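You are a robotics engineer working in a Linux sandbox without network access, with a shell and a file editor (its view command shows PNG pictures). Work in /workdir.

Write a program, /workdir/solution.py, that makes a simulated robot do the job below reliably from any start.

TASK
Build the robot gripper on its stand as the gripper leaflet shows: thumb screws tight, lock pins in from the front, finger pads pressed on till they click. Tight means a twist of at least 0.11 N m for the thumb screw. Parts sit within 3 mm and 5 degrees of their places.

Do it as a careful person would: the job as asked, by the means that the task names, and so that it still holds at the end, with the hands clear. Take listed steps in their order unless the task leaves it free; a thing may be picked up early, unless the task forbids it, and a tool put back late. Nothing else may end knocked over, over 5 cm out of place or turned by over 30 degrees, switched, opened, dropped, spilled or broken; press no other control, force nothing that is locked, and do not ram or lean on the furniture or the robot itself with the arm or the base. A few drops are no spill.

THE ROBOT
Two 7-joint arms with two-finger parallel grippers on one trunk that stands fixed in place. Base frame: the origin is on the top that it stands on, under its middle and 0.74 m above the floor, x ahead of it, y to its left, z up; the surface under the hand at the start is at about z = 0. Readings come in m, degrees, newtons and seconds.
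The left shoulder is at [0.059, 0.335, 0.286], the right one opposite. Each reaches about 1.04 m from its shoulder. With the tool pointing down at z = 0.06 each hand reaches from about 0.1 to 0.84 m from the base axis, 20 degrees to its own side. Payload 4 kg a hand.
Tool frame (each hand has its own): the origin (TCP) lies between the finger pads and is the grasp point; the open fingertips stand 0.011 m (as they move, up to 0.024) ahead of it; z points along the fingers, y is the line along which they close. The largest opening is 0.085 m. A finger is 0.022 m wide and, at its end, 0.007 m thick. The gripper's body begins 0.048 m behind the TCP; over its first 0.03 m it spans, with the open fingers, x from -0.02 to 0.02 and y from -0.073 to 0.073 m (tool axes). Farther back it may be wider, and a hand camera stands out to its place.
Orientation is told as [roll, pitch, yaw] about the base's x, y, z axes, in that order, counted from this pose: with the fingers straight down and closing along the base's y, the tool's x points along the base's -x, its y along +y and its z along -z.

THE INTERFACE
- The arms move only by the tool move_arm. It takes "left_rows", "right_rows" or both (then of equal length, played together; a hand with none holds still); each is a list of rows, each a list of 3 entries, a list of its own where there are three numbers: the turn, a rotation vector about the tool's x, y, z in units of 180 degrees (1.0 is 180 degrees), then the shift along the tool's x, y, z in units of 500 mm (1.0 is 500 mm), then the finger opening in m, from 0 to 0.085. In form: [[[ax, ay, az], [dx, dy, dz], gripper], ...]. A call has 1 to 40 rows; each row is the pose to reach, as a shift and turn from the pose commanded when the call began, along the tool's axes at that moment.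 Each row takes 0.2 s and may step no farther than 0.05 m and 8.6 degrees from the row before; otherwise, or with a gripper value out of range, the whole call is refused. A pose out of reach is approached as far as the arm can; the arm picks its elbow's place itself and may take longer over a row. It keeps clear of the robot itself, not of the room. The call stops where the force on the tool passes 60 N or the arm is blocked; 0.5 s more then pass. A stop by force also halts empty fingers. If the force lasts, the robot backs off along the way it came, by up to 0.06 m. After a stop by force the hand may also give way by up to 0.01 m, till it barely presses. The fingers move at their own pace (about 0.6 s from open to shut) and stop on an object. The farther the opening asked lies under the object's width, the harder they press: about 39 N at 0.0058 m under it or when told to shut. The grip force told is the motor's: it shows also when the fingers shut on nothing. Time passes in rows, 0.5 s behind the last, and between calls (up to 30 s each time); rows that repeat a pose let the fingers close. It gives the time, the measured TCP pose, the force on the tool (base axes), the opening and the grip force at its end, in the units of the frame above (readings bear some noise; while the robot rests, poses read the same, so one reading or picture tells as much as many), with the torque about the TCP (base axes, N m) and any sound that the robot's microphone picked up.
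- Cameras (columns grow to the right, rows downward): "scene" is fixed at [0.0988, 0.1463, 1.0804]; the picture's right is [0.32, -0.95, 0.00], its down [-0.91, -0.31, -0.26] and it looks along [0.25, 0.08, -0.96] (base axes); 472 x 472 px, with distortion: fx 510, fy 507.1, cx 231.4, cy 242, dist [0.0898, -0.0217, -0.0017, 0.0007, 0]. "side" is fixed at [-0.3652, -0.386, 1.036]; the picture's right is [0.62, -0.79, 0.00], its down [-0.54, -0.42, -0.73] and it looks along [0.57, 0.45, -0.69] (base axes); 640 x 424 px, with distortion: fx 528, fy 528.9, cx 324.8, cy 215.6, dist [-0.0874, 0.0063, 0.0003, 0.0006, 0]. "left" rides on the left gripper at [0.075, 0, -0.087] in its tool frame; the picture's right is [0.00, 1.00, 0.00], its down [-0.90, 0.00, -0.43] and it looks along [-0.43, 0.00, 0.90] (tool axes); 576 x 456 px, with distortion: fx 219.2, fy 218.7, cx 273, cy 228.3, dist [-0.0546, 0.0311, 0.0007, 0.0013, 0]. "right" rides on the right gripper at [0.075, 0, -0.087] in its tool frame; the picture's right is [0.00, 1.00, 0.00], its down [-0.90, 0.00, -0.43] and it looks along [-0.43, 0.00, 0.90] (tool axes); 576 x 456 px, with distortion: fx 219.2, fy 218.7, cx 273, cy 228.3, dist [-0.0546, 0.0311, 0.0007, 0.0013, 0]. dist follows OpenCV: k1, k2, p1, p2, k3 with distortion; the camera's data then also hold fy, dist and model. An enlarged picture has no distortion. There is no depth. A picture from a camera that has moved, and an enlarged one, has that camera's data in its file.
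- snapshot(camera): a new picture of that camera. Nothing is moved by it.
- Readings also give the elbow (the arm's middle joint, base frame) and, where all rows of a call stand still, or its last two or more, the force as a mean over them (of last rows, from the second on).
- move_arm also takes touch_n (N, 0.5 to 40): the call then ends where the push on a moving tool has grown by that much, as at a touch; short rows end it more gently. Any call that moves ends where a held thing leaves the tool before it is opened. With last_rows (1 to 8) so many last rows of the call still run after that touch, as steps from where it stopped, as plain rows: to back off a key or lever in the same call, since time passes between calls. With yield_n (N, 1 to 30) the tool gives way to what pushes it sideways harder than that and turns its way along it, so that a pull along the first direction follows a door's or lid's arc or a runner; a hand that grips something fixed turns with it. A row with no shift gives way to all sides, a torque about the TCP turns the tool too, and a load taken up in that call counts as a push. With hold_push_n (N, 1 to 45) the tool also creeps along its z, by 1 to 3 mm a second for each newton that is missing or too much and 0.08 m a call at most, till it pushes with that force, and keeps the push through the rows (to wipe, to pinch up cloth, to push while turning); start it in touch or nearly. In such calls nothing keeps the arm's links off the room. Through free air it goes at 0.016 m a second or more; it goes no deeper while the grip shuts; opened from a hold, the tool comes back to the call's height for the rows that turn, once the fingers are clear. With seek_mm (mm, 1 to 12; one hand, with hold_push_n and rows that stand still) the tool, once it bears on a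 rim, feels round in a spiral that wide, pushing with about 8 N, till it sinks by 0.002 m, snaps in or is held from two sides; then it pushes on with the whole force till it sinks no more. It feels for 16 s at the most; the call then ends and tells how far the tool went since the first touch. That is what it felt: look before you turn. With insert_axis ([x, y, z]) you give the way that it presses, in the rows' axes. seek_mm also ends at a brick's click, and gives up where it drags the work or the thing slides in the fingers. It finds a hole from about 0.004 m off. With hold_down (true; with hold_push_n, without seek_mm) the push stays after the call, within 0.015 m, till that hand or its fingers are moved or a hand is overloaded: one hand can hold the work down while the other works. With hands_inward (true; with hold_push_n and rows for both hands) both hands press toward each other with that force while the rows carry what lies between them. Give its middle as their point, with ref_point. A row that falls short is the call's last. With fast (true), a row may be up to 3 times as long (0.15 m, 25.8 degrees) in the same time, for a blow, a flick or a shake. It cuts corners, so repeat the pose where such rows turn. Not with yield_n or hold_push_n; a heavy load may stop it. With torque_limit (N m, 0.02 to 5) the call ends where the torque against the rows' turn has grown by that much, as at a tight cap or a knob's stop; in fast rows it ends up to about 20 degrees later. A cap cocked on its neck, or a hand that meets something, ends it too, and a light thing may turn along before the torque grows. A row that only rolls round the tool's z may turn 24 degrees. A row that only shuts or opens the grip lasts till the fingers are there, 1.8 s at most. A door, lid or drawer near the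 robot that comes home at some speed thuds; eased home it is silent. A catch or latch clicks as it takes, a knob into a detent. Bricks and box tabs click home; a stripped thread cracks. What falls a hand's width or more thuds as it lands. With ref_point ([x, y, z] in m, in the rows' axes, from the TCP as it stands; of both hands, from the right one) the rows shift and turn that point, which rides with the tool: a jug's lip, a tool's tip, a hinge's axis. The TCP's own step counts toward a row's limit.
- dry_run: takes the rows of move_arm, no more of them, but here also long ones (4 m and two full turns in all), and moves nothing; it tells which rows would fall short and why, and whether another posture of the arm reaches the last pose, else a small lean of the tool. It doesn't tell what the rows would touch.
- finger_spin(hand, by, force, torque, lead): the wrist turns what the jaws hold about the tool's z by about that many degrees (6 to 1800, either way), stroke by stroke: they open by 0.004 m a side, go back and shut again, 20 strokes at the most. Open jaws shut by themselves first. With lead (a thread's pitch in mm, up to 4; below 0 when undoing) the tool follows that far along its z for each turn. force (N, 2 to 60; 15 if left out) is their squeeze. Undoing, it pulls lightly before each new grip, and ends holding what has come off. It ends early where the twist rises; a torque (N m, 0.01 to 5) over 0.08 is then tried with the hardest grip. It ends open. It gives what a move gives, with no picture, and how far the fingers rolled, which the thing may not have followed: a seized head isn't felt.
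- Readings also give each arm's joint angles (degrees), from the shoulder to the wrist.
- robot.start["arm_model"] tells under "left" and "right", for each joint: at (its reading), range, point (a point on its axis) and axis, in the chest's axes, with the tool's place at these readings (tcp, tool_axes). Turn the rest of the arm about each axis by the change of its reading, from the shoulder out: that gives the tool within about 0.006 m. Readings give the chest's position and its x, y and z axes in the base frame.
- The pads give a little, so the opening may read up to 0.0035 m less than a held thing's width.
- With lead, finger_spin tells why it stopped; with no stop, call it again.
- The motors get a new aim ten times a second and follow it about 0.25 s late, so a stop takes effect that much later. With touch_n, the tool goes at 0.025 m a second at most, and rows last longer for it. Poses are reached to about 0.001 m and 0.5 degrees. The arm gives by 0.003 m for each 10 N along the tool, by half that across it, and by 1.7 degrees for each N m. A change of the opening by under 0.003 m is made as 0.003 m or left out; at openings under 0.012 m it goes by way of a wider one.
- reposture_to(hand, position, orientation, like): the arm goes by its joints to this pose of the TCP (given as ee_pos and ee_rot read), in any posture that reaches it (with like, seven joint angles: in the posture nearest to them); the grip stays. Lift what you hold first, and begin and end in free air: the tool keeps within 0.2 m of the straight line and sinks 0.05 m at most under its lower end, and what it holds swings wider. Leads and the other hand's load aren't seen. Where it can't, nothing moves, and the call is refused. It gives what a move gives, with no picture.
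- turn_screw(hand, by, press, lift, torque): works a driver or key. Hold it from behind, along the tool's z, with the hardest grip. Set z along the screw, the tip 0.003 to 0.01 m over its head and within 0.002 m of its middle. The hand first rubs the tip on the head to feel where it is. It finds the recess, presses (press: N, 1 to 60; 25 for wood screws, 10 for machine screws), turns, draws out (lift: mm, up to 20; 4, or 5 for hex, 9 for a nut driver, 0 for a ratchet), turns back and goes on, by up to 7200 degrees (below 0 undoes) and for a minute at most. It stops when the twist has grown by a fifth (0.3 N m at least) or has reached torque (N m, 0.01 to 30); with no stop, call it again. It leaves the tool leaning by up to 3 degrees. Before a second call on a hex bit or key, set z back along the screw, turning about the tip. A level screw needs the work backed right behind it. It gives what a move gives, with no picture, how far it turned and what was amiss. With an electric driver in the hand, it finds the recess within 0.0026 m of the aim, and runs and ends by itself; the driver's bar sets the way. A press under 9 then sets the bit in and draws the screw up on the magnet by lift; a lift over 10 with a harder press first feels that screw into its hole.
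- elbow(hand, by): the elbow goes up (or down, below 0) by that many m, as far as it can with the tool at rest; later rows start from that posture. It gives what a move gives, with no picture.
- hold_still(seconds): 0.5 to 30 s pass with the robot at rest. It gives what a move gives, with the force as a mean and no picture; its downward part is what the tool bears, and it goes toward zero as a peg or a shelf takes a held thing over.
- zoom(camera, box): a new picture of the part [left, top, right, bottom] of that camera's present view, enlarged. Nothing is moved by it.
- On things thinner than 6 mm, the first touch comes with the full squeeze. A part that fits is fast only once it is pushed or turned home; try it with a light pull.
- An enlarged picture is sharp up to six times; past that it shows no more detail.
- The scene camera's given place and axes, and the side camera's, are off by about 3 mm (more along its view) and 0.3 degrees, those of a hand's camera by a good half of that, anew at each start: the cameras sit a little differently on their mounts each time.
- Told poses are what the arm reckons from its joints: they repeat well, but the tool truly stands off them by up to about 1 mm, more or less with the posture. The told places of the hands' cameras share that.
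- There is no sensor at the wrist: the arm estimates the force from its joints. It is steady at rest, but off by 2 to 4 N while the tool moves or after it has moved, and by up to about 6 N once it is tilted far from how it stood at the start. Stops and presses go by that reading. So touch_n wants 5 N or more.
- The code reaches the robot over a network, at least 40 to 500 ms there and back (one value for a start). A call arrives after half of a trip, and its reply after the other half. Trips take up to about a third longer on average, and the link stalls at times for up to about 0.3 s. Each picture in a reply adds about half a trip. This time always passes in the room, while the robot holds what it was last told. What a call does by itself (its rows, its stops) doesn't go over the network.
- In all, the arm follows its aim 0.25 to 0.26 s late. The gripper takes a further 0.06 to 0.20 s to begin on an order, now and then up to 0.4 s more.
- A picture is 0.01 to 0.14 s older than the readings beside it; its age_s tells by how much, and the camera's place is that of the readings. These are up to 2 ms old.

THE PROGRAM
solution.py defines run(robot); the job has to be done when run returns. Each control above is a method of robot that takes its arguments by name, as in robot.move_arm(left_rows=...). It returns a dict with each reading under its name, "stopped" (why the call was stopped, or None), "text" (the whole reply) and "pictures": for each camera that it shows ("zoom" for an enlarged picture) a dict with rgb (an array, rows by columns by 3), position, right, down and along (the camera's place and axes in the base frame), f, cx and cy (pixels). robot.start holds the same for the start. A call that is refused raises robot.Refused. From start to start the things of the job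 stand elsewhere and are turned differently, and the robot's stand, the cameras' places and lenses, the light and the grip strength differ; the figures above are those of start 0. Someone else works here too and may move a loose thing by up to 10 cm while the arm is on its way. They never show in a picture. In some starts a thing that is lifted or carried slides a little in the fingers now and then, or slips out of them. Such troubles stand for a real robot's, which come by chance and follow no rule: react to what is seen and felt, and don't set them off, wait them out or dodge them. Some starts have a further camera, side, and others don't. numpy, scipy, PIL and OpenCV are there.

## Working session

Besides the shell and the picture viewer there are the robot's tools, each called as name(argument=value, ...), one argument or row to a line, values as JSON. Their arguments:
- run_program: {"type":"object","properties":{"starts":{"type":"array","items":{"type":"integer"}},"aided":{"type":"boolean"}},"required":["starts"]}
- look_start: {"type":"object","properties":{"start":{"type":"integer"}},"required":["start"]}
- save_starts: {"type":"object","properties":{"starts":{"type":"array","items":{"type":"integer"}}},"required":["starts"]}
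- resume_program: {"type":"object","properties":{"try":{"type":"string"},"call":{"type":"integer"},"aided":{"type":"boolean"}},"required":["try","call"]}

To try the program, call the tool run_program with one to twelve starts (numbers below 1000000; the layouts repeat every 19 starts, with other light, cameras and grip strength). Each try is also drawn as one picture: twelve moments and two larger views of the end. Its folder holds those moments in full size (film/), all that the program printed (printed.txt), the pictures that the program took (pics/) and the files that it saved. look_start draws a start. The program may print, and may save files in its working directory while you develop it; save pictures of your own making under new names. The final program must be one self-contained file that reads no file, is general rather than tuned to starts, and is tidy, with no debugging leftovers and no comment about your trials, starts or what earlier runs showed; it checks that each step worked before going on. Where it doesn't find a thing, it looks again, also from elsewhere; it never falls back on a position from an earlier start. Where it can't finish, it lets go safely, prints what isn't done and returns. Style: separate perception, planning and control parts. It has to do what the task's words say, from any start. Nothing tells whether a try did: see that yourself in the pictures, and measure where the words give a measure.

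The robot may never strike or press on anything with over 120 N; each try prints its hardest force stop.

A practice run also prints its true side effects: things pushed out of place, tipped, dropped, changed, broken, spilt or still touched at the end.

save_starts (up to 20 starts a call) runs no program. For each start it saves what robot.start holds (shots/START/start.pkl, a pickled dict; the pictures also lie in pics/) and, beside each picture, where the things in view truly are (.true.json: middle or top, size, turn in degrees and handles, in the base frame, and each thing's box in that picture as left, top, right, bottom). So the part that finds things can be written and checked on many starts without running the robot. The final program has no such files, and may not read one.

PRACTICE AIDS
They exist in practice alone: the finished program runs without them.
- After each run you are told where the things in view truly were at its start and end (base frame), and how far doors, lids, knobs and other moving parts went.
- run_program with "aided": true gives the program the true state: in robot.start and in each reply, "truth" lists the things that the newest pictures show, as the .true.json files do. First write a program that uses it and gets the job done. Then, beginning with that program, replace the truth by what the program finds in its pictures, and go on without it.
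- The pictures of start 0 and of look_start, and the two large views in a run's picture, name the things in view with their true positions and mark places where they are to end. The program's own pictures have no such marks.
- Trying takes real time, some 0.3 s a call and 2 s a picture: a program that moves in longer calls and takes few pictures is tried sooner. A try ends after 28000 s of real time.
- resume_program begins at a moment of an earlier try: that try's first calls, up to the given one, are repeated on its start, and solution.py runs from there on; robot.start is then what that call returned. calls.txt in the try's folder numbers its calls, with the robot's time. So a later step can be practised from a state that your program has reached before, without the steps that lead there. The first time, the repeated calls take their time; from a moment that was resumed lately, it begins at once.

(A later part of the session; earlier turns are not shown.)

```bash
cd /workdir; grep -n '^==\|^!!' runs/034_start58/log.txt | head -60; dev/lg 034_start58 '== .*pin' | head -120
```

```text
72:==== pinion 0 (state_56) cpu 64
73:== plan pinion left w=14.0 tilt 1>0 to=seat grip <0.00 0.00 38.99 | 127.3 -127.3 0.0> 1.5s
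134:==== rack 0 (state_95) cpu 70
135:== plan rack left w=15.9 tilt 30>30 to=seat grip <-7.74 0.00 42.66 | 173.9 0.0 46.6> 1.3s
201:==== rack 1 (state_136) cpu 75
202:== plan rack left w=11.9 tilt 2>0 to=seat grip <0.00 0.00 42.01 | 127.3 -127.3 0.0> 0.3s
263:==== cover 0 (state_174) cpu 80
264:== plan cover left w=54.0 tilt 1>0 to=seat grip <0.00 0.00 17.41 | 0.0 180.0 0.0> 0.6s
328:==== thumb screw 0 (state_214) cpu 86
329:== plan thumb screw left w=19.9 tilt 0>0 to=seat grip <0.00 0.00 42.35 | 127.3 127.3 0.0> 0.8s
417:==== thumb screw 1 (state_274) cpu 92
418:== plan thumb screw left w=19.9 tilt 0>0 to=seat grip <0.00 0.00 45.85 | 127.3 127.3 0.0> 0.4s
507:==== finger 0 (state_335) cpu 97
508:== plan finger left w=18.8 tilt 0>0 to=seat grip <11.50 0.00 58.89 | 0.0 180.0 0.0> 0.7s
573:==== finger 1 (state_375) cpu 102
574:== plan finger left w=18.8 tilt 0>0 to=seat grip <11.50 0.00 55.39 | 0.0 180.0 0.0> 0.4s
637:==== lock pin 0 (state_413) cpu 106
638:== plan lock pin left w=12.8 tilt 30>15 to=seat grip <0.00 -21.51 18.00 | -69.3 -69.3 -69.3> 0.8s
708:==== lock pin 1 (state_457) cpu 109
709:== plan lock pin left w=12.8 tilt 1>30 to=seat grip <0.00 -21.51 18.00 | -69.3 69.3 69.3> 1.5s
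896:!! Looking again: the lock pin isn't seen in its seat.
1081:!! Giving up: no lock pin is found.
1083:!! Not done: lock pin, finger pad, finger pad, sensor, sensor, wrist camera.
==== pinion 0 (state_56) cpu 64
== plan pinion left w=14.0 tilt 1>0 to=seat grip <0.00 0.00 38.99 | 127.3 -127.3 0.0> 1.5s
  * touch 0.000188 <0.20 0.42 0.19 | 0.0 0.1 0.1>
  * end 0.000188 <0.20 0.42 0.19 | 0.0 0.1 0.1>
  * misfit <0.13 0.31 0.02 | 0.0 -0.2 -7.3>
==== rack 0 (state_95) cpu 70
== plan rack left w=15.9 tilt 30>30 to=seat grip <-7.74 0.00 42.66 | 173.9 0.0 46.6> 1.3s
#110 reposture_to REFUSED it found no way there; nothing moved {'position': [0.307, 0.404, 0.22], 'orientation': [0.021, 30.0, 90.059], 'like': [-42.728, 13.763, 0.345, 117.269, -22.674, 71.
  * like 0.3935
  * like 0.7593
  . held <-0.24 -0.04 0.34 | 0.1 -1.9 -0.0> True
  * touch -0.000153 <0.08 0.40 -0.15 | -0.0 -0.5 -0.1>
  * end -0.000153 <0.08 0.40 -0.15 | -0.0 -0.5 -0.1>
  * misfit <0.53 0.23 0.52 | 0.5 0.0 -0.4>
  * closed -0.000999
==== rack 1 (state_136) cpu 75
== plan rack left w=11.9 tilt 2>0 to=seat grip <0.00 0.00 42.01 | 127.3 -127.3 0.0> 0.3s
  * touch 0.0001031 <-0.55 -0.22 0.10 | -0.0 0.2 0.2>
  * end 0.0001031 <-0.55 -0.22 0.10 | -0.0 0.2 0.2>
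  * misfit <-0.08 -0.30 0.21 | -0.2 0.0 0.2>
  * closed -0.001038
==== cover 0 (state_174) cpu 80
== plan cover left w=54.0 tilt 1>0 to=seat grip <0.00 0.00 17.41 | 0.0 180.0 0.0> 0.6s
  * like 0.4286
#198 move l n19 d27.0 g0 touch=6 > 308.0 359.7 89.0 | 0.1 -0.1 -90.0 F 0.6 -0.5 1.6 w54.0  STOP row 19 touch
  * touch 0.002299 <-0.11 0.40 2.30 | 0.1 -0.2 -0.1>
  * end 0.002299 <-0.11 0.40 2.30 | 0.1 -0.2 -0.1>
  * misfit <0.07 -0.11 0.62 | -0.3 0.2 0.1>
  * closed -0.001119
==== thumb screw 0 (state_214) cpu 86
== plan thumb screw left w=19.9 tilt 0>0 to=seat grip <0.00 0.00 42.35 | 127.3 127.3 0.0> 0.8s
#236 move l n10 d14.0 g0 touch=6 > 307.7 424.9 111.5 | -0.2 0.0 105.2 F 1.6 -1.4 0.2 w19.1  STOP row 7 touch
  * touch 0.006486 <0.34 0.05 6.49 | 0.1 -0.0 0.2>
  * end 0.006486 <0.34 0.05 6.49 | 0.1 -0.0 0.2>
  * misfit <-0.17 0.30 5.32 | -0.8 0.0 -0.0>
#259 fing l  by=720 lead=0.7 torqu=0.18 > 308.1 424.3 115.7 | 0.5 -0.5 90.1 F 1.5 0.0 -1.2 w29.5  fingers rolled: 720.0 strokes: 5
#261 fing l  by=720 lead=0.7 torqu=0.18 > 308.1 423.2 114.7 | 0.5 -0.2 89.8 F 1.0 -1.3 -1.3 w29.5  fingers rolled: 720.0 strokes: 6
#263 fing l  by=720 lead=0.7 torqu=0.18 > 308.6 425.0 115.9 | 0.8 -0.2 121.7 F 2.1 -1.2 -0.8 w29.9  fingers rolled: 564.0 strokes: 6 stopped: the twist at the wrist rose to the torque asked 
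  * misfit <0.07 0.13 0.27 | -0.7 -0.3 0.0>
  * closed 0.0005146
==== thumb screw 1 (state_274) cpu 92
== plan thumb screw left w=19.9 tilt 0>0 to=seat grip <0.00 0.00 45.85 | 127.3 127.3 0.0> 0.4s
#296 move l n10 d14.0 g0 touch=6 > 308.2 295.9 115.6 | 0.2 0.2 -74.9 F 1.2 -0.3 0.3 w20.2  STOP row 7 touch
  * touch 0.006776 <-0.80 -0.05 6.78 | 0.1 -0.2 0.0>
  * end 0.006776 <-0.80 -0.05 6.78 | 0.1 -0.2 0.0>
  * misfit <-0.42 -0.43 5.25 | 0.6 0.2 0.0>
#319 fing l  by=720 lead=0.7 torqu=0.18 > 308.1 296.4 114.6 | 0.2 -0.2 29.9 F 1.5 -1.6 -0.3 w29.2  fingers rolled: 720.0 strokes: 5
#321 fing l  by=720 lead=0.7 torqu=0.18 > 308.2 295.9 114.1 | 0.5 0.2 29.5 F 1.2 -0.6 -1.0 w29.2  fingers rolled: 720.0 strokes: 6
#323 fing l  by=720 lead=0.7 torqu=0.18 > 308.3 295.8 116.2 | 0.9 0.2 62.5 F 0.9 -0.9 0.6 w29.2  fingers rolled: 561.0 strokes: 6 stopped: the twist at the wrist rose to the torque asked for
  * misfit <-0.23 -0.27 -0.18 | 0.6 -0.2 -0.0>
  * closed 0.001549
==== finger 0 (state_335) cpu 97
== plan finger left w=18.8 tilt 0>0 to=seat grip <11.50 0.00 58.89 | 0.0 180.0 0.0> 0.7s
  * touch 0.0002909 <0.28 0.06 0.29 | -0.1 0.1 -0.2>
  * press -0.00107 11.4 0
  * push 0.0002704 <0.38 -0.04 0.27 | -0.1 -0.0 -0.2>
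  * end 0.0002704 <0.38 -0.04 0.27 | -0.1 -0.0 -0.2>
  * misfit <-0.32 0.13 0.58 | -0.3 1.2 -1.0>
  * closed 0.001574
==== finger 1 (state_375) cpu 102
== plan finger left w=18.8 tilt 0>0 to=seat grip <11.50 0.00 55.39 | 0.0 180.0 0.0> 0.4s
  * touch 0.000299 <-0.02 -0.03 0.30 | -0.0 -0.1 0.2>
  * press -0.001222 11.49 0
  * push 0.0003998 <-0.02 -0.23 0.40 | -0.0 -0.1 0.2>
  * end 0.0003998 <-0.02 -0.23 0.40 | -0.0 -0.1 0.2>
  * misfit <-0.06 0.10 0.46 | 0.3 1.6 0.4>
  * closed 0.001823
==== lock pin 0 (state_413) cpu 106
== plan lock pin left w=12.8 tilt 30>15 to=seat grip <0.00 -21.51 18.00 | -69.3 -69.3 -69.3> 0.8s
  * touch -0.0009306 <-0.27 -0.22 -0.93 | -0.1 -0.1 0.1>
  * press 0.0006757 4.295 0
  * press 0.0009778 10.41 0
  * push -0.001525 <0.23 -0.16 -1.52 | -0.1 -0.1 0.2>
  * end -0.001525 <0.23 -0.16 -1.52 | -0.1 -0.1 0.2>
  . housing n=1 e=0.59 p=0.91 s=0.50 by <-0.40 0.83 -1.35 | 0.3 0.1 0.2>
  * misfit <-0.62 -0.06 -1.35 | 0.4 -0.8 -0.0>
  * closed 0.001916
==== lock pin 1 (state_457) cpu 109
== plan lock pin left w=12.8 tilt 1>30 to=seat grip <0.00 -21.51 18.00 | -69.3 69.3 69.3> 1.5s
#483 move l n21 d30.0 g0 touch=6 > 251.6 317.1 104.3 | -28.7 0.0 -180.0 F 0.7 -2.9 -0.3 w13.0  STOP row 5 touch
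  * touch 0.02669 <0.91 0.69 26.69 | -0.1 0.2 -0.0>
  * like 0.7168
#487 move l n21 d30.0 g0 touch=6 > 251.1 315.4 103.2 | -28.7 0.0 -179.5 F 0.9 -1.9 -0.8 w13.0  STOP row 4 touch
  * touch 0.0273 <-0.30 -0.31 27.30 | 0.2 -0.3 -0.0>
  * like 0.2939
#491 move l n21 d30.0 g0 touch=6 > 251.3 315.9 106.3 | -28.7 0.0 -179.9 F 1.1 -1.5 -2.0 w13.0  STOP row 4 touch
  * touch 0.02749 <0.20 -0.47 27.49 | 0.0 0.1 -0.0>
#495 move l n21 d30.0 g0 touch=6 > 251.4 316.0 101.7 | -28.7 0.0 -180.0 F 1.3 -0.7 -1.1 w13.0  STOP row 4 touch
  * touch 0.02737 <0.07 -0.09 27.37 | -0.0 0.1 -0.0>
  * like 0.5172
#499 move l n21 d30.0 g0 touch=6 > 251.9 315.6 107.0 | -28.7 0.0 -180.0 F 0.6 -1.5 -1.0 w13.0  STOP row 5 touch
  * touch 0.0272 <-0.44 -0.08 27.20 | 0.0 0.1 -0.0>
  * end 0.02848 <0.79 -2.51 28.48 | -0.1 0.1 0.0>
#512 move l n21 d30.0 g0 touch=6 > 252.0 317.3 103.4 | -29.4 0.2 179.9 F 1.0 -2.4 -1.6 w13.0  STOP row 5 touch
  * touch 0.02641 <0.80 0.55 26.41 | -0.0 -0.1 -0.1>
  * like 0.5567
#516 move l n21 d30.0 g0 touch=6 > 252.4 315.9 102.3 | -29.4 0.2 179.9 F 0.9 -1.5 -0.1 w13.0  STOP row 5 touch
  * touch 0.02629 <-0.34 -0.45 26.29 | 0.0 -0.0 -0.0>
  * like 0.7333
#520 move l n21 d30.0 g0 touch=6 > 253.2 316.5 104.6 | -29.5 -0.1 180.0 F 0.6 -1.8 -1.3 w13.0  STOP row 6 touch
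  * touch 0.02561 <-0.04 0.37 25.61 | 0.3 0.0 -0.1>
  * like 0.1456
#524 move l n21 d30.0 g0 touch=6 > 253.6 316.4 101.3 | -29.1 0.5 179.5 F 0.9 -1.6 -1.0 w13.0  STOP row 5 touch
  * touch 0.02546 <0.05 -0.82 25.46 | -0.4 0.2 0.3>
  * like 0.6704
  * end 0.02849 <-1.88 1.74 28.49 | -0.5 0.4 0.4>
#537 move l n21 d30.0 g0 touch=6 > 254.9 332.8 105.1 | 16.3 -0.1 -179.3 F -0.2 -1.4 0.1 w13.0  STOP row 7 touch
  * touch 0.02552 <0.03 1.02 25.52 | 0.2 0.1 -0.2>
  * like 0.5016
#541 move l n21 d30.0 g0 touch=6 > 263.0 333.0 104.8 | 16.8 0.3 -179.0 F 0.8 -1.2 -0.2 w13.0  STOP row 12 touch
  * touch 0.01754 <-0.28 -0.20 17.54 | -0.2 -0.1 0.3>
  * press 0.001202 1.714 0
  * press 0.002803 4.019 0
  * press 0.009908 3.507 0
  * press 0.0123 3.215 0
  * press 0.016 2.005 0
  * press 0.01981 1.707 0
  * press 0.02141 4.399 0
  * press 0.0216 7.399 0
  * press 0.0222 11.99 0
```

```bash
cd /workdir; sed -n '708,900p' runs/034_start58/log.txt | cut -c1-200
```

```text
==== lock pin 1 (state_457) cpu 109
== plan lock pin left w=12.8 tilt 1>30 to=seat grip <0.00 -21.51 18.00 | -69.3 69.3 69.3> 1.5s
#458 repo l   > 210.7 673.9 219.5 | 0.3 0.9 -179.7 F 2.8 -1.7 -1.3 w85.3 q=[-67, 15, 0, 107, -1, 58, 68] 
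#459 move l n1 d0.0 g24  > 210.5 674.3 219.5 | 0.3 0.9 -179.7 F 2.5 -0.8 0.0 w23.8  
#460 zoom
  . pin n=1 e=0.90 p=1.00 s=0.46 by <-0.06 -0.15 0.01 | 0.2 0.1 0.0>
  . pin n=1 e=0.90 p=1.00 s=0.46 by <-0.05 -0.15 0.01 | 0.0 0.0 0.0>
  . pin n=1 e=0.90 p=1.00 s=0.46 by <0.00 -0.07 0.02 | 0.1 0.0 0.0>
#461 move l n3 d115.3 g24  > 210.6 674.0 104.7 | 0.4 0.8 -179.7 F 1.8 -1.4 0.9 w23.8  
#462 zoom
  . pin n=2 e=0.91 p=1.00 s=0.50 by <0.03 0.09 0.23 | 0.2 -0.1 0.0>
  . pin n=2 e=0.91 p=1.00 s=0.49 by <0.02 0.07 0.24 | 0.0 -0.0 0.0>
  . pin n=1 e=0.93 p=0.94 s=0.41 by <0.01 0.07 0.03 | -0.0 -0.1 0.0>
#463 move l n1 d29.9 g24  > 211.6 674.5 75.0 | 0.3 0.9 -179.7 F 1.8 -1.8 -0.9 w23.8  
#464 move l n8 d30.0 g24 touch=8 > 211.6 673.8 44.9 | 0.3 0.9 -179.7 F 2.3 -1.8 -0.3 w23.8  
#465 zoom
  . pin n=3 e=0.84 p=1.00 s=0.50 by <0.02 0.81 -0.06 | -0.5 -0.1 0.0>
  . pin n=3 e=0.84 p=1.00 s=0.51 by <0.02 0.86 -0.08 | -0.0 -0.0 0.0>
  . pin n=1 e=0.84 p=0.85 s=0.39 by <0.04 0.24 0.19 | -0.2 -0.2 0.0>
#466 move l n1 d0.9 g24  > 211.7 674.0 46.2 | 0.3 0.9 -179.7 F 2.0 -0.8 -0.8 w23.8  
#467 move l n1 d0.0 g12  > 211.7 674.1 46.2 | 0.3 0.9 179.8 F 1.9 -0.4 -1.0 w13.3  
#468 zoom
#469 move l n6 d16.5 g12  > 194.9 673.9 45.7 | 0.3 0.9 179.8 F 2.5 -1.1 -0.3 w13.0  
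#470 zoom
#471 move l n6 d16.5 g12  > 178.3 674.2 45.0 | 0.3 0.9 179.8 F 2.5 -0.7 -0.4 w13.0  
#472 move l n1 d0.0 g0  > 178.2 674.3 45.0 | 0.3 0.9 179.8 F 2.5 -0.5 -0.2 w13.0  
#473 zoom
  * like 0.9572
  . held <-0.28 -0.02 -0.08 | 0.0 -0.2 -0.1>
#474 move l n5 d174.9 g0  > 178.3 673.9 220.0 | 0.3 0.9 179.8 F 2.6 -1.7 -1.1 w13.0  
#475 repo l   > 274.5 431.2 320.5 | -3.3 -16.9 -179.3 F 1.4 -0.5 -0.9 w13.0 q=[-46, 3, -31, 104, 9, 89, 12] 
#476 repo l   > 244.2 316.8 219.7 | -29.8 -0.1 179.9 F 1.7 -1.9 0.8 w13.0 q=[-23, 14, -75, 129, 31, 76, -70] 
#477 zoom
  * like 0.9447
#478 zoom
  . finger n=1 e=0.85 p=1.00 s=0.56 by <0.14 -1.24 0.46 | 0.1 0.8 0.2>
#479 move l n3 d115.5 g0  > 244.8 316.1 104.9 | -29.2 0.0 179.9 F 3.3 -2.6 -1.4 w13.0  
#480 zoom
  * like 0.9503
#481 zoom
  . finger n=2 e=0.80 p=1.00 s=0.61 by <-0.54 0.38 -0.19 | 0.1 0.5 0.1>
#482 move l n1 d3.7 g0  > 249.4 315.7 104.7 | -28.7 0.0 -180.0 F 1.2 -0.7 -0.9 w13.0  
#483 move l n21 d30.0 g0 touch=6 > 251.6 317.1 104.3 | -28.7 0.0 -180.0 F 0.7 -2.9 -0.3 w13.0  STOP row 5 touch
  * touch 0.02669 <0.91 0.69 26.69 | -0.1 0.2 -0.0>
#484 move l n1 d2.3 g0  > 249.7 315.3 104.1 | -28.7 0.1 180.0 F 2.8 -1.3 -1.1 w13.0  
#485 zoom
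  * like 0.7168
#486 move l n1 d1.7 g0  > 249.9 314.4 103.0 | -28.7 0.1 -179.5 F 2.9 -2.2 -1.5 w13.0  
#487 move l n21 d30.0 g0 touch=6 > 251.1 315.4 103.2 | -28.7 0.0 -179.5 F 0.9 -1.9 -0.8 w13.0  STOP row 4 touch
  * touch 0.0273 <-0.30 -0.31 27.30 | 0.2 -0.3 -0.0>
#488 move l n1 d1.7 g0  > 249.6 315.0 102.8 | -28.7 0.1 -179.5 F 2.6 -1.3 -0.7 w13.0  
#489 zoom
  * like 0.2939
  * like 0.8599
  . held <-0.45 -0.01 -0.10 | 0.0 -0.1 -0.0>
#490 move l n1 d2.7 g0  > 249.3 315.3 106.0 | -28.7 0.0 -180.0 F 3.3 -1.0 -0.7 w13.0  
#491 move l n21 d30.0 g0 touch=6 > 251.3 315.9 106.3 | -28.7 0.0 -179.9 F 1.1 -1.5 -2.0 w13.0  STOP row 4 touch
  * touch 0.02749 <0.20 -0.47 27.49 | 0.0 0.1 -0.0>
#492 move l n1 d1.5 g0  > 249.9 315.5 105.9 | -28.7 0.1 180.0 F 1.7 -2.6 -1.4 w13.0  
#493 zoom
  * like 0.8773
#494 move l n1 d4.7 g0  > 250.2 315.2 101.2 | -28.7 0.1 180.0 F 2.6 -2.2 -1.2 w13.0  
#495 move l n21 d30.0 g0 touch=6 > 251.4 316.0 101.7 | -28.7 0.0 -180.0 F 1.3 -0.7 -1.1 w13.0  STOP row 4 touch
  * touch 0.02737 <0.07 -0.09 27.37 | -0.0 0.1 -0.0>
#496 move l n1 d1.6 g0  > 249.9 315.2 101.6 | -28.7 0.1 180.0 F 2.2 -1.9 -0.2 w13.0  
#497 zoom
  * like 0.5172
  * like 0.811
  . held <-0.31 0.02 -0.07 | -0.0 -0.0 -0.0>
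#498 move l n1 d5.4 g0  > 250.0 315.4 106.7 | -28.7 0.1 -179.9 F 2.4 -1.3 -1.0 w13.0  
#499 move l n21 d30.0 g0 touch=6 > 251.9 315.6 107.0 | -28.7 0.0 -180.0 F 0.6 -1.5 -1.0 w13.0  STOP row 5 touch
  * touch 0.0272 <-0.44 -0.08 27.20 | 0.0 0.1 -0.0>
#500 move l n1 d1.8 g0  > 250.6 315.5 106.9 | -28.7 0.1 180.0 F 2.2 -2.2 -1.3 w13.0  
#501 zoom
  * like 0.9005
  * end 0.02848 <0.79 -2.51 28.48 | -0.1 0.1 0.0>
#502 move l n2 d4.5 g0  > 245.7 315.0 106.6 | -28.7 0.1 179.9 F 3.5 -2.1 -0.4 w13.0  
#503 move l n3 d113.0 g0  > 245.2 315.6 219.4 | -28.6 0.1 180.0 F 3.1 -2.1 -0.3 w13.0  
#504 zoom
  * like 0.8691
#505 repo l   > 243.7 316.6 219.9 | -30.1 -0.1 -179.9 F 3.0 -1.6 -0.2 w13.0 q=[-22, 14, -74, 129, 31, 76, -70] 
#506 zoom
  * like 0.8526
#507 zoom
  . finger n=1 e=0.87 p=1.00 s=0.71 by <0.51 -0.35 0.28 | 0.1 0.3 -0.0>
#508 move l n3 d116.0 g0  > 245.3 317.0 103.8 | -30.0 0.2 179.8 F 1.2 -1.2 -0.7 w13.0  
#509 zoom
  * like 0.8456
#510 zoom
  . finger n=2 e=0.82 p=1.00 s=0.71 by <-0.47 0.07 -0.62 | 0.0 0.3 0.1>
#511 move l n1 d4.0 g0  > 249.4 315.8 103.0 | -29.4 0.2 179.9 F 1.5 -1.8 -0.1 w13.0  
#512 move l n21 d30.0 g0 touch=6 > 252.0 317.3 103.4 | -29.4 0.2 179.9 F 1.0 -2.4 -1.6 w13.0  STOP row 5 touch
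  * touch 0.02641 <0.80 0.55 26.41 | -0.0 -0.1 -0.1>
#513 move l n1 d2.6 g0  > 249.9 316.8 103.6 | -29.4 0.3 179.8 F 3.6 -0.6 -0.5 w13.0  
#514 zoom
  * like 0.5567
  * like 0.832
  . held <-0.27 0.04 -0.06 | -0.0 -0.0 0.0>
#515 move l n1 d1.6 g0  > 250.2 315.6 102.4 | -29.4 0.2 179.9 F 3.1 -1.5 -0.4 w13.0  
#516 move l n21 d30.0 g0 touch=6 > 252.4 315.9 102.3 | -29.4 0.2 179.9 F 0.9 -1.5 -0.1 w13.0  STOP row 5 touch
  * touch 0.02629 <-0.34 -0.45 26.29 | 0.0 -0.0 -0.0>
#517 move l n1 d2.7 g0  > 249.8 315.5 102.1 | -29.4 0.3 179.8 F 2.1 -1.5 -0.2 w13.0  
#518 zoom
  * like 0.7333
#519 move l n1 d2.6 g0  > 250.0 315.4 104.4 | -29.4 0.3 179.9 F 2.0 -1.5 -0.6 w13.0  
#520 move l n21 d30.0 g0 touch=6 > 253.2 316.5 104.6 | -29.5 -0.1 180.0 F 0.6 -1.8 -1.3 w13.0  STOP row 6 touch
  * touch 0.02561 <-0.04 0.37 25.61 | 0.3 0.0 -0.1>
#521 move l n2 d3.4 g0  > 250.1 316.0 104.7 | -29.5 0.0 179.9 F 1.9 -2.4 -0.1 w13.0  
#522 zoom
  * like 0.1456
  * like 0.8461
  . held <-0.53 0.04 -0.15 | -0.0 -0.0 0.1>
#523 move l n1 d4.0 g0  > 250.2 316.4 100.9 | -29.1 0.5 179.5 F 2.6 -2.2 -0.5 w13.0  
#524 move l n21 d30.0 g0 touch=6 > 253.6 316.4 101.3 | -29.1 0.5 179.5 F 0.9 -1.6 -1.0 w13.0  STOP row 5 touch
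  * touch 0.02546 <0.05 -0.82 25.46 | -0.4 0.2 0.3>
#525 move l n2 d3.5 g0  > 250.9 316.1 100.9 | -29.0 0.5 179.4 F 2.0 -2.0 0.2 w13.0  
#526 zoom
  * like 0.6704
  * like 0.9154
  . held <-0.36 0.03 -0.06 | -0.0 0.0 0.0>
  * end 0.02849 <-1.88 1.74 28.49 | -0.5 0.4 0.4>
#527 move l n2 d4.5 g0  > 246.3 315.3 100.9 | -29.0 0.5 179.4 F 2.0 -2.8 -0.3 w13.0  
#528 move l n3 d118.7 g0  > 245.0 315.5 220.1 | -29.1 0.5 179.5 F 4.1 -2.8 -0.5 w13.0  
#529 zoom
  * like 0.8943
#530 repo l   > 247.4 333.0 219.8 | 16.9 0.0 -179.3 F 1.7 -1.5 -0.9 w13.0 q=[-107, 33, -110, 131, 16, 60, -15] 
#531 zoom
  * like 0.8957
#532 zoom
  . finger n=1 e=0.82 p=1.00 s=0.85 by <0.28 0.12 0.14 | 0.2 -0.2 0.1>
#533 move l n3 d114.1 g0  > 247.2 333.3 105.6 | 16.7 0.1 -179.3 F 3.1 -1.0 -0.8 w13.0  
#534 zoom
  * like 0.9333
#535 zoom
  . finger n=2 e=0.83 p=1.00 s=0.85 by <0.22 -0.01 0.29 | -0.1 -0.2 0.1>
#536 move l n1 d3.9 g0  > 251.3 332.8 106.1 | 16.3 0.0 -179.3 F 1.3 -1.3 -1.4 w13.0  
#537 move l n21 d30.0 g0 touch=6 > 254.9 332.8 105.1 | 16.3 -0.1 -179.3 F -0.2 -1.4 0.1 w13.0  STOP row 7 touch
  * touch 0.02552 <0.03 1.02 25.52 | 0.2 0.1 -0.2>
#538 move l n2 d3.5 g0  > 251.4 332.9 105.9 | 16.3 0.0 -179.3 F 2.1 -0.8 -1.9 w13.0  
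#539 zoom
  * like 0.5016
  * like 0.8511
  . held <-0.28 -0.04 0.01 | 0.0 -0.1 -0.0>
#540 move l n1 d0.6 g0  > 252.4 333.0 105.7 | 16.8 0.6 -179.2 F 1.5 -0.9 -0.9 w13.0  
#541 move l n21 d30.0 g0 touch=6 > 263.0 333.0 104.8 | 16.8 0.3 -179.0 F 0.8 -1.2 -0.2 w13.0  STOP row 12 touch
  * touch 0.01754 <-0.28 -0.20 17.54 | -0.2 -0.1 0.3>
#542 move l n4 d3.0 g0  > 264.2 333.3 105.1 | 16.8 0.2 -179.0 F -1.7 -1.3 -0.4 w13.0  
  * press 0.001202 1.714 0
#543 move l n4 d3.0 g0  > 265.8 333.3 104.9 | 16.8 0.1 -179.0 F -4.0 -2.1 -1.1 w13.0  
  * press 0.002803 4.019 0
#544 move l n8 d6.2 g0  > 272.9 333.7 104.7 | 16.9 0.1 -178.9 F -3.5 -1.3 -1.7 w13.0  
  * press 0.009908 3.507 0
#545 move l n4 d3.0 g0  > 275.3 333.3 104.5 | 16.8 0.1 -178.9 F -3.2 -1.7 -1.0 w13.0  
  * press 0.0123 3.215 0
#546 move l n4 d3.0 g0  > 279.0 333.5 105.1 | 16.9 0.2 -178.9 F -2.0 -1.1 -1.6 w13.0  
  * press 0.016 2.005 0
#547 move l n4 d3.0 g0  > 282.8 333.8 105.0 | 16.8 0.3 -178.9 F -1.7 -0.7 -0.2 w13.0  
  * press 0.01981 1.707 0
#548 move l n4 d3.0 g0  > 284.4 333.6 104.8 | 16.8 0.2 -179.1 F -4.4 0.1 0.1 w13.0  
  * press 0.02141 4.399 0
#549 move l n4 d3.0 g0  > 284.6 333.5 105.2 | 16.8 0.0 -179.1 F -7.4 -0.3 -0.7 w13.0  
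  * press 0.0216 7.399 0
#550 move l n4 d3.0 g0  > 285.2 333.4 104.9 | 16.7 -0.4 -179.1 F -12.0 1.4 0.6 w13.0  
  * press 0.0222 11.99 0
#551 move l n3 d4.8 g0  > 284.9 333.5 104.9 | 16.8 0.0 -179.1 F -6.1 -0.1 -1.3 w13.0  
  * push -0.004249 <0.28 0.96 -4.25 | 0.1 -0.1 0.3>
  * end -0.004249 <0.28 0.96 -4.25 | 0.1 -0.1 0.3>
#552 move l n1 d0.0 g18  > 284.3 333.9 104.9 | 16.8 0.0 -179.0 F 0.3 1.0 -0.6 w17.6  
#553 zoom
#554 move l n3 d20.0 g18  > 288.3 338.9 124.7 | 16.7 0.5 -179.1 F 1.2 -1.3 -0.8 w17.6  
#555 move l n1 d39.4 g18  > 283.9 350.9 162.1 | 16.6 0.7 -179.0 F 2.8 -0.6 -1.3 w17.6  
#556 zoom
#557 move l n2 d57.9 g18  > 284.5 351.0 219.7 | 16.6 0.7 -179.0 F 2.4 -0.3 -1.0 w17.6  
#558 repo l   > 475.9 370.9 375.1 | -1.1 17.1 -171.7 F 3.1 -1.3 -2.1 w17.6 q=[-49, 5, -49, 93, 7, 67, -9] 
#559 repo l   > 398.3 329.2 791.8 | 19.4 63.2 -158.5 F 4.2 -2.5 -1.5 w17.6 q=[0, -20, 0, 60, 0, 75, -9] 
#560 repo r   > 539.0 -2.8 561.6 | 43.6 -12.5 -51.6 F -2.2 -0.6 -2.4 w85.3 q=[37, 8, -3, 67, 12, 61, 92] 
#561 repo r   > 279.5 305.3 237.1 | 19.9 -20.9 -1.0 F -1.0 -0.2 -1.4 w85.3 q=[76, 37, -2, 75, 23, 47, 92] 
#562 move r n1 d0.0 g85  > 280.3 305.1 237.4 | 19.9 -21.0 -1.1 F -1.0 -0.1 -1.7 w85.3  
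#563 zoom
  . housing n=1 e=0.64 p=0.91 s=0.51 by <-0.38 0.45 -0.93 | -0.0 0.1 0.3>
#564 repo r   > 540.3 -5.6 560.3 | 43.7 -12.2 -52.4 F -1.1 -0.8 -1.4 w85.3 q=[40, 8, 1, 68, 11, 60, 92] 
#565 repo r   > 397.9 -328.5 791.4 | 64.9 -1.5 -89.2 F 0.1 -0.2 -1.6 w85.3 q=[1, -20, 0, 60, 1, 75, 91] 
#566 repo l   > 269.3 384.8 242.4 | -2.0 -27.1 -31.1 F 4.4 -0.6 -0.6 w17.6 q=[-54, -13, 2, 137, -31, 60, -76] 
#567 move l n1 d0.0 g85  > 269.6 384.7 242.6 | -2.3 -26.7 -31.1 F 4.3 -0.7 -0.8 w85.3  
#568 zoom
  . housing n=1 e=0.78 p=1.00 s=0.56 by <-0.23 -0.01 -0.09 | -0.1 -0.0 -0.2>
  * seated lock pin 0.1773 0.1677 1
  * misfit None
!! Looking again: the lock pin isn't seen in its seat.
#569 repo l   > 398.5 328.2 790.7 | 64.4 11.8 -95.6 F 5.4 -2.0 -2.5 w85.3 q=[-1, -20, 0, 60, -1, 75, -76] 
#570 repo r   > 539.4 -2.5 560.9 | 43.5 -12.2 -51.7 F -0.3 -0.7 -1.1 w85.3 q=[38, 8, -2, 67, 12, 61, 92] 
#571 repo r   > 280.4 305.8 237.2 | 19.7 -21.1 -1.1 F -1.6 1.5 -1.4 w85.3 q=[76, 37, -2, 74, 24, 47, 92] 
#572 move r n1 d0.0 g85  > 280.4 305.8 237.1 | 19.7 -21.1 -1.1 F -1.6 1.6 -1.4 w85.3  
```

```bash
cd /workdir; cat dev/m40_arm.py; sed -n 1,150p dev/m11_parts.py
```

```text
from m33_grasp import *
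# ---8<---
# ============================================================================
# Control
# ============================================================================


class Arm:
    """One arm with its gripper and camera, driven by the robot's calls."""

    WIDEST, WHOLE = 0.085, (60, 0, 516, 361)

    def __init__(self, robot, hand):
        self.robot, self.hand, self.reading = robot, hand, robot.start
        self.opening, self.mount, self.aim, self.snaps = self.WIDEST, NOMINAL_MOUNT, self.pose, 0
        first = robot.start["pictures"][hand]
        self.size, self.f = np.array(first["rgb"].shape[1::-1]), first["f"]
        self.centre = np.array([first["cx"], first["cy"]])

    def _read(self, name):
        return np.array(self.reading[f"{self.hand}_{name}"], float)

    @property
    def pose(self):
        spin = Rotation.from_euler("xyz", self._read("ee_rot"), degrees=True).as_matrix()
        return pose(self._read("ee_pos"), spin @ TOOL_DOWN)

    @property
    def posture(self):
        return self._read("joint angles")

    @property
    def width(self):
        return float(self._read("width"))

    @property
    def force(self):
        return self._read("force")

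    def _note(self, reading, aim=None):
        """Keeps a reply and the pose that the next call's rows will count from; true if it got to its aim."""
        self.reading = reading
        self.snaps += "snap" in reading["text"] or "click" in reading["text"]
        followed = aim is not None and not reading["stopped"] and "out of reach" not in reading["text"]
        distance, degrees = apart(self.pose, aim if followed else self.pose)
        arrived = followed and distance < 3 * MM and degrees < 2
        self.aim = aim if arrived or (followed and np.linalg.norm(self.force) > 5) else self.pose
        return arrived

    def _play(self, poses, **options):
        """One call whose rows are these poses."""
        rows = [[(rotvec(T[:3, :3]) / np.pi).round(7).tolist(), (T[:3, 3] / 0.5).round(7).tolist(), self.opening]
                for T in inverse(self.aim) @ np.array(poses)]
        try:
            reading = self.robot.move_arm(**{f"{self.hand}_rows": rows}, **options)
        except self.robot.Refused as refusal:
            raise Trouble(f"a move was refused ({refusal})") from refusal
        return self._note(reading, None if "hold_push_n" in options else poses[-1])

    def try_move(self, *poses, step=0.04, **options):
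        """Goes through poses in straight lines; false if it was stopped or fell short."""
        rows = []
        for a, b in itertools.pairwise([self.aim, *poses]):
            distance, degrees = apart(a, b)
            count = int(max(distance / step, degrees / 7)) + 1
            rows += [between(a, b, (n + 1) / count) for n in range(count)]
        return all(self._play(rows[first:first + 40], **options) for first in range(0, len(rows), 40))

    def move(self, *poses, **options):
        if not self.try_move(*poses, **options):
            raise Trouble(f"the {self.hand} hand didn't get where it should ({self.reading['stopped']})")

    def leave(self, *poses, **options):
        """Goes through poses that lead away from the work, as far as the arm gets."""
        if not self.try_move(*poses, **options) and self.reading["stopped"]:
            raise Trouble(f"the {self.hand} hand was stopped on its way out ({self.reading['stopped']})")

    def rise(self):
        self.leave(cruising(self.aim))

    def set_opening(self, opening):
        self.opening = float(np.clip(opening, 0, self.WIDEST))
        self._play([self.aim])

    def press(self, direction, force):
        """Pushes along a direction by short stretches till something snaps or the force is reached; then eases off."""
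        snaps, start = self.snaps, self.aim
        for n in range(1, 16):
            self.try_move(shifted(start, n * 0.003 * direction), step=0.0008)
            note("press", (self.pose[:3, 3] - start[:3, 3]) @ direction, -self.force @ direction, self.snaps)
            if self.snaps > snaps or -self.force @ direction > force or self.reading["stopped"]:
                break
        lag = (self.aim[:3, 3] - self.pose[:3, 3]) @ direction
        self.try_move(shifted(self.aim, -lag * direction), step=0.002)

    def seek(self, direction, force):
        """Pushes along a direction and feels round for the way in.

        A closing touch makes the measured pose the commanded one again.
        """
        self._play([self.aim] * 5, hold_push_n=force, seek_mm=2, insert_axis=(direction @ self.aim[:3, :3]).tolist())
        if not self.reading["stopped"]:
            self.try_move(shifted(self.aim, 0.006 * direction), step=0.001, touch_n=3)

    def reposture(self, T, posture):
        """Goes to a pose by the joints; false if the robot knows no way there."""
        angles = Rotation.from_matrix(T[:3, :3] @ TOOL_DOWN).as_euler("xyz", degrees=True)
        try:
            reading = self.robot.reposture_to(hand=self.hand, position=T[:3, 3].tolist(),
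                                              orientation=angles.tolist(), like=posture.tolist())
        except self.robot.Refused:
            return False
        if not self._note(reading, T):
            raise Trouble(f"the {self.hand} arm was stopped on its way ({reading['stopped']})")
        return True

    def spin(self, degrees, **options):
        self._note(self.robot.finger_spin(hand=self.hand, by=degrees, **options))
        return self.reading["text"]

    def picture(self, box):
        return self.robot.zoom(camera=self.hand, box=[int(round(n)) for n in box])["pictures"]["zoom"]

    def view(self, box, held=()):
        """An enlarged part of the camera's picture; held are (shape, pose in the tool's frame) pairs."""
        gap = max(0.0, self.width - 1.5 * MM * (self.opening < self.width - 2 * MM))
        blockers = [(shape, self.pose @ T) for shape, T in [(hand_shape(gap), pose()), *held]]
        return View(self.picture(box), self.pose @ self.mount, blockers)

    def box_round(self, points, margin=0.0):
        """The part of the camera's picture that shows points with a margin, in the picture's proportions."""
        seen = place(inverse(self.pose @ self.mount), points)
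        depth = np.maximum(seen[:, 2:], 0.03)
        pixels, extra = self.centre + self.f * seen[:, :2] / depth, self.f * margin / depth
        low, high = (pixels - extra).min(0), (pixels + extra).max(0)
        half = self.size / 2 * np.clip(((high - low) / self.size).max(), 1 / 6, 1)
        middle = np.clip((low + high) / 2, half, self.size - half)
        return np.r_[middle - half, middle + half]

    def view_of(self, shape, T, margin=0.004, held=()):
        return self.view(self.box_round(place(T, shape.corners), margin), held)

    def has_in_sight(self, point):
        """Whether the camera sees a point past the hand itself."""
        x, y, z = place(inverse(self.pose @ self.mount), point)
        return abs(x) < z and -0.85 * z < y < 0.1 * z

    def calibrate(self):
        """Finds from the open pads how the camera sits on the tool."""
        pads = np.vstack([solid.corners for solid in pad_solids(self.width)])
        for margin in (0.004, 0.008, 0.012):
            picture = self.picture(self.box_round(place(self.pose, pads), margin))
            axes = np.array([picture["right"], picture["down"], picture["along"]]).T
            told = pose(NOMINAL_MOUNT[:3, 3], Rotation.from_matrix(self.pose[:3, :3].T @ axes).as_matrix())
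            found = camera_mount(picture, told, self.width)
            self.mount = told if found is None else found
            if found is not None:
                return
from m10_solid import *
# ---8<---
def housing_shape():
    """The housing on its stand: origin in the middle of its top, x to the right, y to the back."""
    pieces = [Solid(block(148, 54, (-33.3, 0)), "dark", 1.4),
              Solid(block(101, 44.6, (-11.8, 0)), "hole"),
              Solid(block(100.9, 44.5, (-12.5, -11.75)), "steel"),
              Solid(lathe((5.9, -12), (5.9, -0.3), (4.3, 0.5)), "steel"),
              Solid(block(120, 90, (-70, -62.3)), "steel", 1.0),
              Solid(block(25.4, (-40.6, -27), (-28.6, -9.8)), "steel", 0.4),
              Solid(block(18.5, (-37.25, -28.65), (-26.5, -9.8)), "hole")]
    for x in (-1, 1):
        pieces += [Solid(rod(10.6, (-3, 0), (64 * x, 0)), "brass"),
                   Solid(rod(5.6, (-12, 0), (64 * x, 0)), "hole"),
                   Solid(block(19.5, (-41.45, -27), (-28.6, -9.8)) + 62 * x * X, "steel", 0.4),
                   Solid(block(12.6, (-38.2, -27.6), (-25, -9.8)) + 62 * x * X, "hole")]
    return Shape(pieces, 2.2)


def board_shape():
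    """A parts board with the block for its pin and the bar for its screw and sensor."""
    return Shape([Solid(block(240, 200, (0, 8)), "white", 0.3),
                  Solid(block(21.6, 23.8, (8, 36)) + [-79, -46, 0], "white", 0.3),
                  Solid(block(81.3, 23.8, (8, 19)) + [55, 4, 0], "white", 0.3)], 3.0)


def cradle_shape():
    """What the cover's board has besides: an empty socket and the cover's rails."""
    return Shape([Solid(block(31.8, 19.6, (8, 21.5)) - 60 * Y, "white", 0.3),
                  Solid(block(19, 9, (8, 21.5)) - 60 * Y, "hole"),
                  *[Solid(block(8, 50, (8, 16)) + [x, 68, 0], "white") for x in (-30, 90)]], 2.0)


def leaflet_shape(*profile):
    """The leaflet, or a part of it, from its side's corners: origin in the middle of its front foot."""
    return Shape([Solid([(x, y, z) for x in (-210, 210) for y, z in profile], "white")], 6.0)


def pinion_shape():
    tooth = np.array([(r, side * width / 2, z) for r, width in ((9.3, 3.0), (11.5, 3.3), (13.7, 1.1))
                      for side in (-1, 1) for z in (0, 11)])
    return Shape([Solid(rod(19.3, (0, 11)), "brass"),
                  *[Solid(tooth @ turn(Z, a).T, "brass") for a in range(0, 360, 30)],
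                  Solid(lathe((14, 11), (14, 23.3), (12.6, 24)), "brass"),
                  Solid(rod(6.4, (0, 24)), "hole")])


def rack_shape():
    """A rack: origin under its post, the bar along x."""
    tooth = np.array([(side * width / 2, y, z) for width, y in ((5.2, -14.6), (1.3, -10.3))
                      for side in (-1, 1) for z in (0, 11.5)])
    return Shape([Solid(block((-8.9, 62.9), (-21.7, -14.6), (0, 11.5)), "steel", 0.3),
                  Solid(block((-8.9, 8.9), (-14.6, 7.9), (0, 11.5)), "steel", 0.3),
                  *[Solid(tooth + (13 + 2 * np.pi * n) * X, "steel") for n in range(8)],
                  Solid(block(11.9, 15.9, (11.5, 35.8)), "steel", 0.8),
                  Solid(cross_rod(5.4, (-7.95, 7.95), (0, 26.7)), "hole")])


def cover_shape():
    pieces = [Solid(block(148, 54, (0, 4.8)), "green", 1.0), Solid(rod(14.35, (0, 4.8)), "hole")]
    for x in (-1, 1):
        pieces += [Solid(rod(6.4, (0, 4.8), (64 * x, 0)), "hole"),
                   Solid(block((22.65 * x, 47.3 * x), 16.6, (0, 4.8)), "hole")]
    return Shape(pieces, 2.0)


def screw_shape():
    return Shape([Solid(rod(5.8, (0, 11)), "steel"), Solid(rod(11, (11, 22.3)), "steel"),
                  Solid(lathe((18, 22.3), (19.9, 23.3), (19.9, 34), (18, 35)), "dark")], 1.0)


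def finger_shape():
    """A finger: origin under its socket, cranked toward x."""
    shank = np.vstack([block(19.6, 18.8, (24.3, 24.4)), block((8.4, 21.5), 18.8, (45, 50.2))])
    return Shape([Solid(block(22, 25.8, (0, 24.4)), "steel", 1.8), Solid(shank, "steel", 0.5),
                  Solid(block((11, 18.9), 13.9, (50.2, 68.3)), "steel", 1.4),
                  Solid(block(12.5, 16.5, (0, 19)), "hole"),
                  Solid(cross_rod(5.4, (-12.9, 12.9), (0, 9.5)), "hole")])


def pin_shape():
    """A lock pin: origin under its head, which is up."""
    return Shape([Solid(lathe((2.9, -27), (5, -24.5), (5, 0)), "steel"),
                  Solid(lathe((10.8, 0), (12.8, 1), (12.8, 14.6), (11.9, 15.65), (9.8, 16.1)), "red")], 1.0)


def pad_shape():
    return Shape([Solid(block(14.7, 20.9, (0, 22)), "orange", 1.8), Solid(block(8, 14, (0, 18)), "hole")], 1.0, True)


def sensor_shape():
    return Shape([Solid(block(12, 10, (0, 40)), "yellow", 1.2), Solid(rod(7.5, (40, 49)), "steel")], 1.0)


def camera_shape():
    """The wrist camera: origin under its body, the plug toward y."""
    return Shape([Solid(block(43.7, 19.9, (0, 21.8)), "dark", 1.8),
                  Solid(block(17.9, (1, 9), (-16, 0)), "steel", 0.5),
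                  *[Solid(rod(12, (21.8, 22.6), (x, -0.2)), "steel") for x in (-12, 12)]])


def fingertip(opening):
    """How far the fingertips stand ahead of the TCP."""
    return np.sqrt(0.0575 ** 2 - (opening / 2 - 0.0057) ** 2) - 0.033


def pad_solids(opening):
    """The hand's two pads, in the tool's frame."""
    half, tip, a = opening / 2 / MM, fingertip(opening) / MM, np.radians(np.arange(0, 91, 15))
    rim = [(x * (6 + 5 * np.cos(t)), tip - 5 + 5 * np.sin(t)) for x in (-1, 1) for t in a]
    rim += [(-11, tip - 37.4), (11, tip - 37.4)]
    return [Solid([(x, side * (half + y), z) for x, z in rim for y in (0, 6.65)], "dark") for side in (-1, 1)]


def linkage_solids(opening):
    """The backs of the pads and the links that carry them."""
    half, tip = opening / 2 / MM, fingertip(opening) / MM
    joint, pivot = np.array([half + 7.5, tip - 44.5]), np.array([13.2, -77.5])
    swing = np.arctan2(*(joint - pivot)) - np.arctan2(37, 44)
    crank = np.array([30.6, -83.5]) + 31.7 * np.array([np.cos(swing + 0.12), -np.sin(swing + 0.12)])
    knuckle = joint + [18, -6.5]
    a = np.radians(np.arange(0, 360, 45))

    def link(*ends):
        return np.array([(x, y + 6.3 * np.cos(t), z + 6.3 * np.sin(t))
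                         for (y, z), wide in ends for x in (-wide, wide) for t in a])

    bodies = [block(14.5, (half + 6.65, half + 13.4), (tip - 45, tip - 6.3)), link((joint, 14.5), (pivot, 19.5)),
              link((joint, 8), (knuckle, 8)), link((knuckle, 14.5), (crank, 14.5))]
    return [Solid(body * [1, side, 1], "dark") for body in bodies for side in (-1, 1)]


def palm_solids():
    """The rigid parts of the hand: palm, body, a box, the camera and its pod."""
    return [Solid(np.vstack([block(34, 40, (-50, -49)), block(36, 84, (-92, -82))]), "dark"),
            Solid(lathe((76, -92), (80, -150), (86, -200), sides=12), "dark"),
            Solid(block((-62, -35), 36, (-113, -72)), "dark"),
            Solid(block((35, 95), 28, (-120, -88)), "dark"),
            Solid(block((35, 86), 92, (-172, -132)), "steel")]


@functools.lru_cache(maxsize=64)
def _hand_shape(tenths):
    opening = tenths * MM / 10
    return Shape(pad_solids(opening) + linkage_solids(opening) + palm_solids()[:2])


def hand_shape(opening):
    """What a hand's camera sees of that hand."""
    return _hand_shape(round(opening / MM * 10))
```

```bash
cd /workdir; dev/pic 034_start58 481,510,535,539,553,556,563,568,573 3 0.9; sed -n '900,935p' runs/034_start58/log.txt | cut -c1-200
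```

```text
#572 move r n1 d0.0 g85  > 280.4 305.8 237.1 | 19.7 -21.1 -1.1 F -1.6 1.6 -1.4 w85.3  
#573 zoom
  . housing n=1 e=0.61 p=0.91 s=0.51 by <-0.27 0.50 -0.99 | 0.0 0.1 0.2>
#574 repo r   > 540.3 -5.0 560.5 | 43.2 -12.1 -52.3 F -0.4 1.2 -1.0 w85.3 q=[40, 8, 1, 67, 11, 61, 92] 
#575 repo r   > 398.0 -328.9 791.3 | 65.0 -1.4 -89.2 F -0.6 1.7 -3.1 w85.3 q=[1, -20, 0, 60, 1, 75, 91] 
#576 repo l   > 269.1 384.2 242.9 | -2.0 -27.0 -31.3 F 1.9 0.0 -0.7 w85.3 q=[-54, -13, 1, 137, -31, 60, -76] 
#577 move l n1 d0.0 g85  > 269.1 384.2 242.8 | -2.0 -26.9 -31.3 F 1.9 -0.1 -0.6 w85.3  
#578 zoom
  . housing n=1 e=0.77 p=1.00 s=0.55 by <0.21 -0.15 -0.18 | -0.1 -0.0 -0.2>
  * seated lock pin 0.1888 0.1589 0.7151
#579 repo l   > 267.6 333.9 237.7 | -14.4 -5.9 151.2 F 1.0 -1.0 -1.2 w85.3 q=[18, -7, -2, 129, 17, 63, 0] 
#580 move l n1 d0.0 g85  > 267.5 333.9 237.7 | -14.4 -5.9 151.2 F 0.9 -1.0 -1.1 w85.3  
#581 zoom
#582 repo l   > 398.8 329.0 790.8 | -0.6 65.1 179.6 F 4.1 -3.2 -2.0 w85.3 q=[0, -20, 0, 60, 0, 75, 0] 
#583 repo r   > 526.7 12.8 561.0 | 33.7 14.9 -86.1 F -0.7 -0.8 -1.5 w85.3 q=[39, 15, -3, 53, 11, 77, 48] 
#584 repo r   > 251.7 312.5 227.8 | 19.3 2.5 -88.8 F -1.6 -0.9 -1.5 w85.3 q=[82, 50, -1, 47, 20, 78, 6] 
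#585 move r n1 d0.0 g85  > 252.0 312.8 228.9 | 19.2 2.5 -88.8 F -1.1 -1.3 -2.1 w85.3  
#586 zoom
#587 repo r   > 527.2 11.9 557.9 | 14.5 33.4 -129.5 F -1.4 -2.4 -0.3 w85.3 q=[41, 15, 0, 53, 9, 77, 6] 
#588 repo r   > 397.6 -328.7 791.2 | 12.6 64.5 -166.1 F -0.7 -2.2 -3.2 w85.3 q=[0, -20, 0, 60, 0, 75, 6] 
#589 repo l   > 291.7 295.1 269.0 | -6.8 -10.9 121.5 F 2.9 -2.3 -0.8 w85.3 q=[21, -4, -3, 120, 12, 70, 31] 
#590 move l n1 d0.0 g85  > 292.1 295.2 269.3 | -6.8 -10.9 121.6 F 3.0 -2.3 -0.8 w85.3  
#591 zoom
#592 repo l   > 397.7 328.2 791.7 | -47.4 51.4 125.4 F 3.8 -2.7 -1.6 w85.3 q=[1, -20, 0, 60, 0, 75, 30] 
#593 repo r   > 517.8 4.3 575.0 | 22.2 28.0 -112.4 F -0.8 0.4 0.3 w85.3 q=[40, 15, 0, 50, 8, 81, 23] 
#594 repo r   > 254.0 300.5 265.2 | 13.7 -6.8 -60.5 F -0.2 1.4 -1.5 w85.3 q=[79, 50, -2, 39, 16, 88, 40] 
#595 move r n1 d0.0 g85  > 254.0 300.5 265.1 | 13.6 -6.8 -60.5 F -0.1 1.4 -1.6 w85.3  
#596 zoom
#597 repo r   > 518.1 4.1 573.7 | 28.8 20.6 -95.6 F -0.7 0.7 -0.2 w85.3 q=[40, 15, -1, 49, 8, 82, 40] 
#598 repo r   > 397.9 -328.6 790.7 | 53.9 43.9 -116.6 F 1.3 -0.8 -1.9 w85.3 q=[1, -20, 0, 60, 0, 75, 40] 
#599 repo l   > 422.2 740.3 362.3 | 0.2 0.2 -179.8 F 2.7 -2.0 0.4 w85.3 q=[-48, 34, 1, 49, -1, 97, 49] 
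#600 move l n1 d0.0 g85  > 422.2 740.2 362.2 | 0.1 0.2 -179.9 F 2.8 -2.3 0.6 w85.3  
#601 zoom
#602 zoom
#603 zoom
#604 zoom
```

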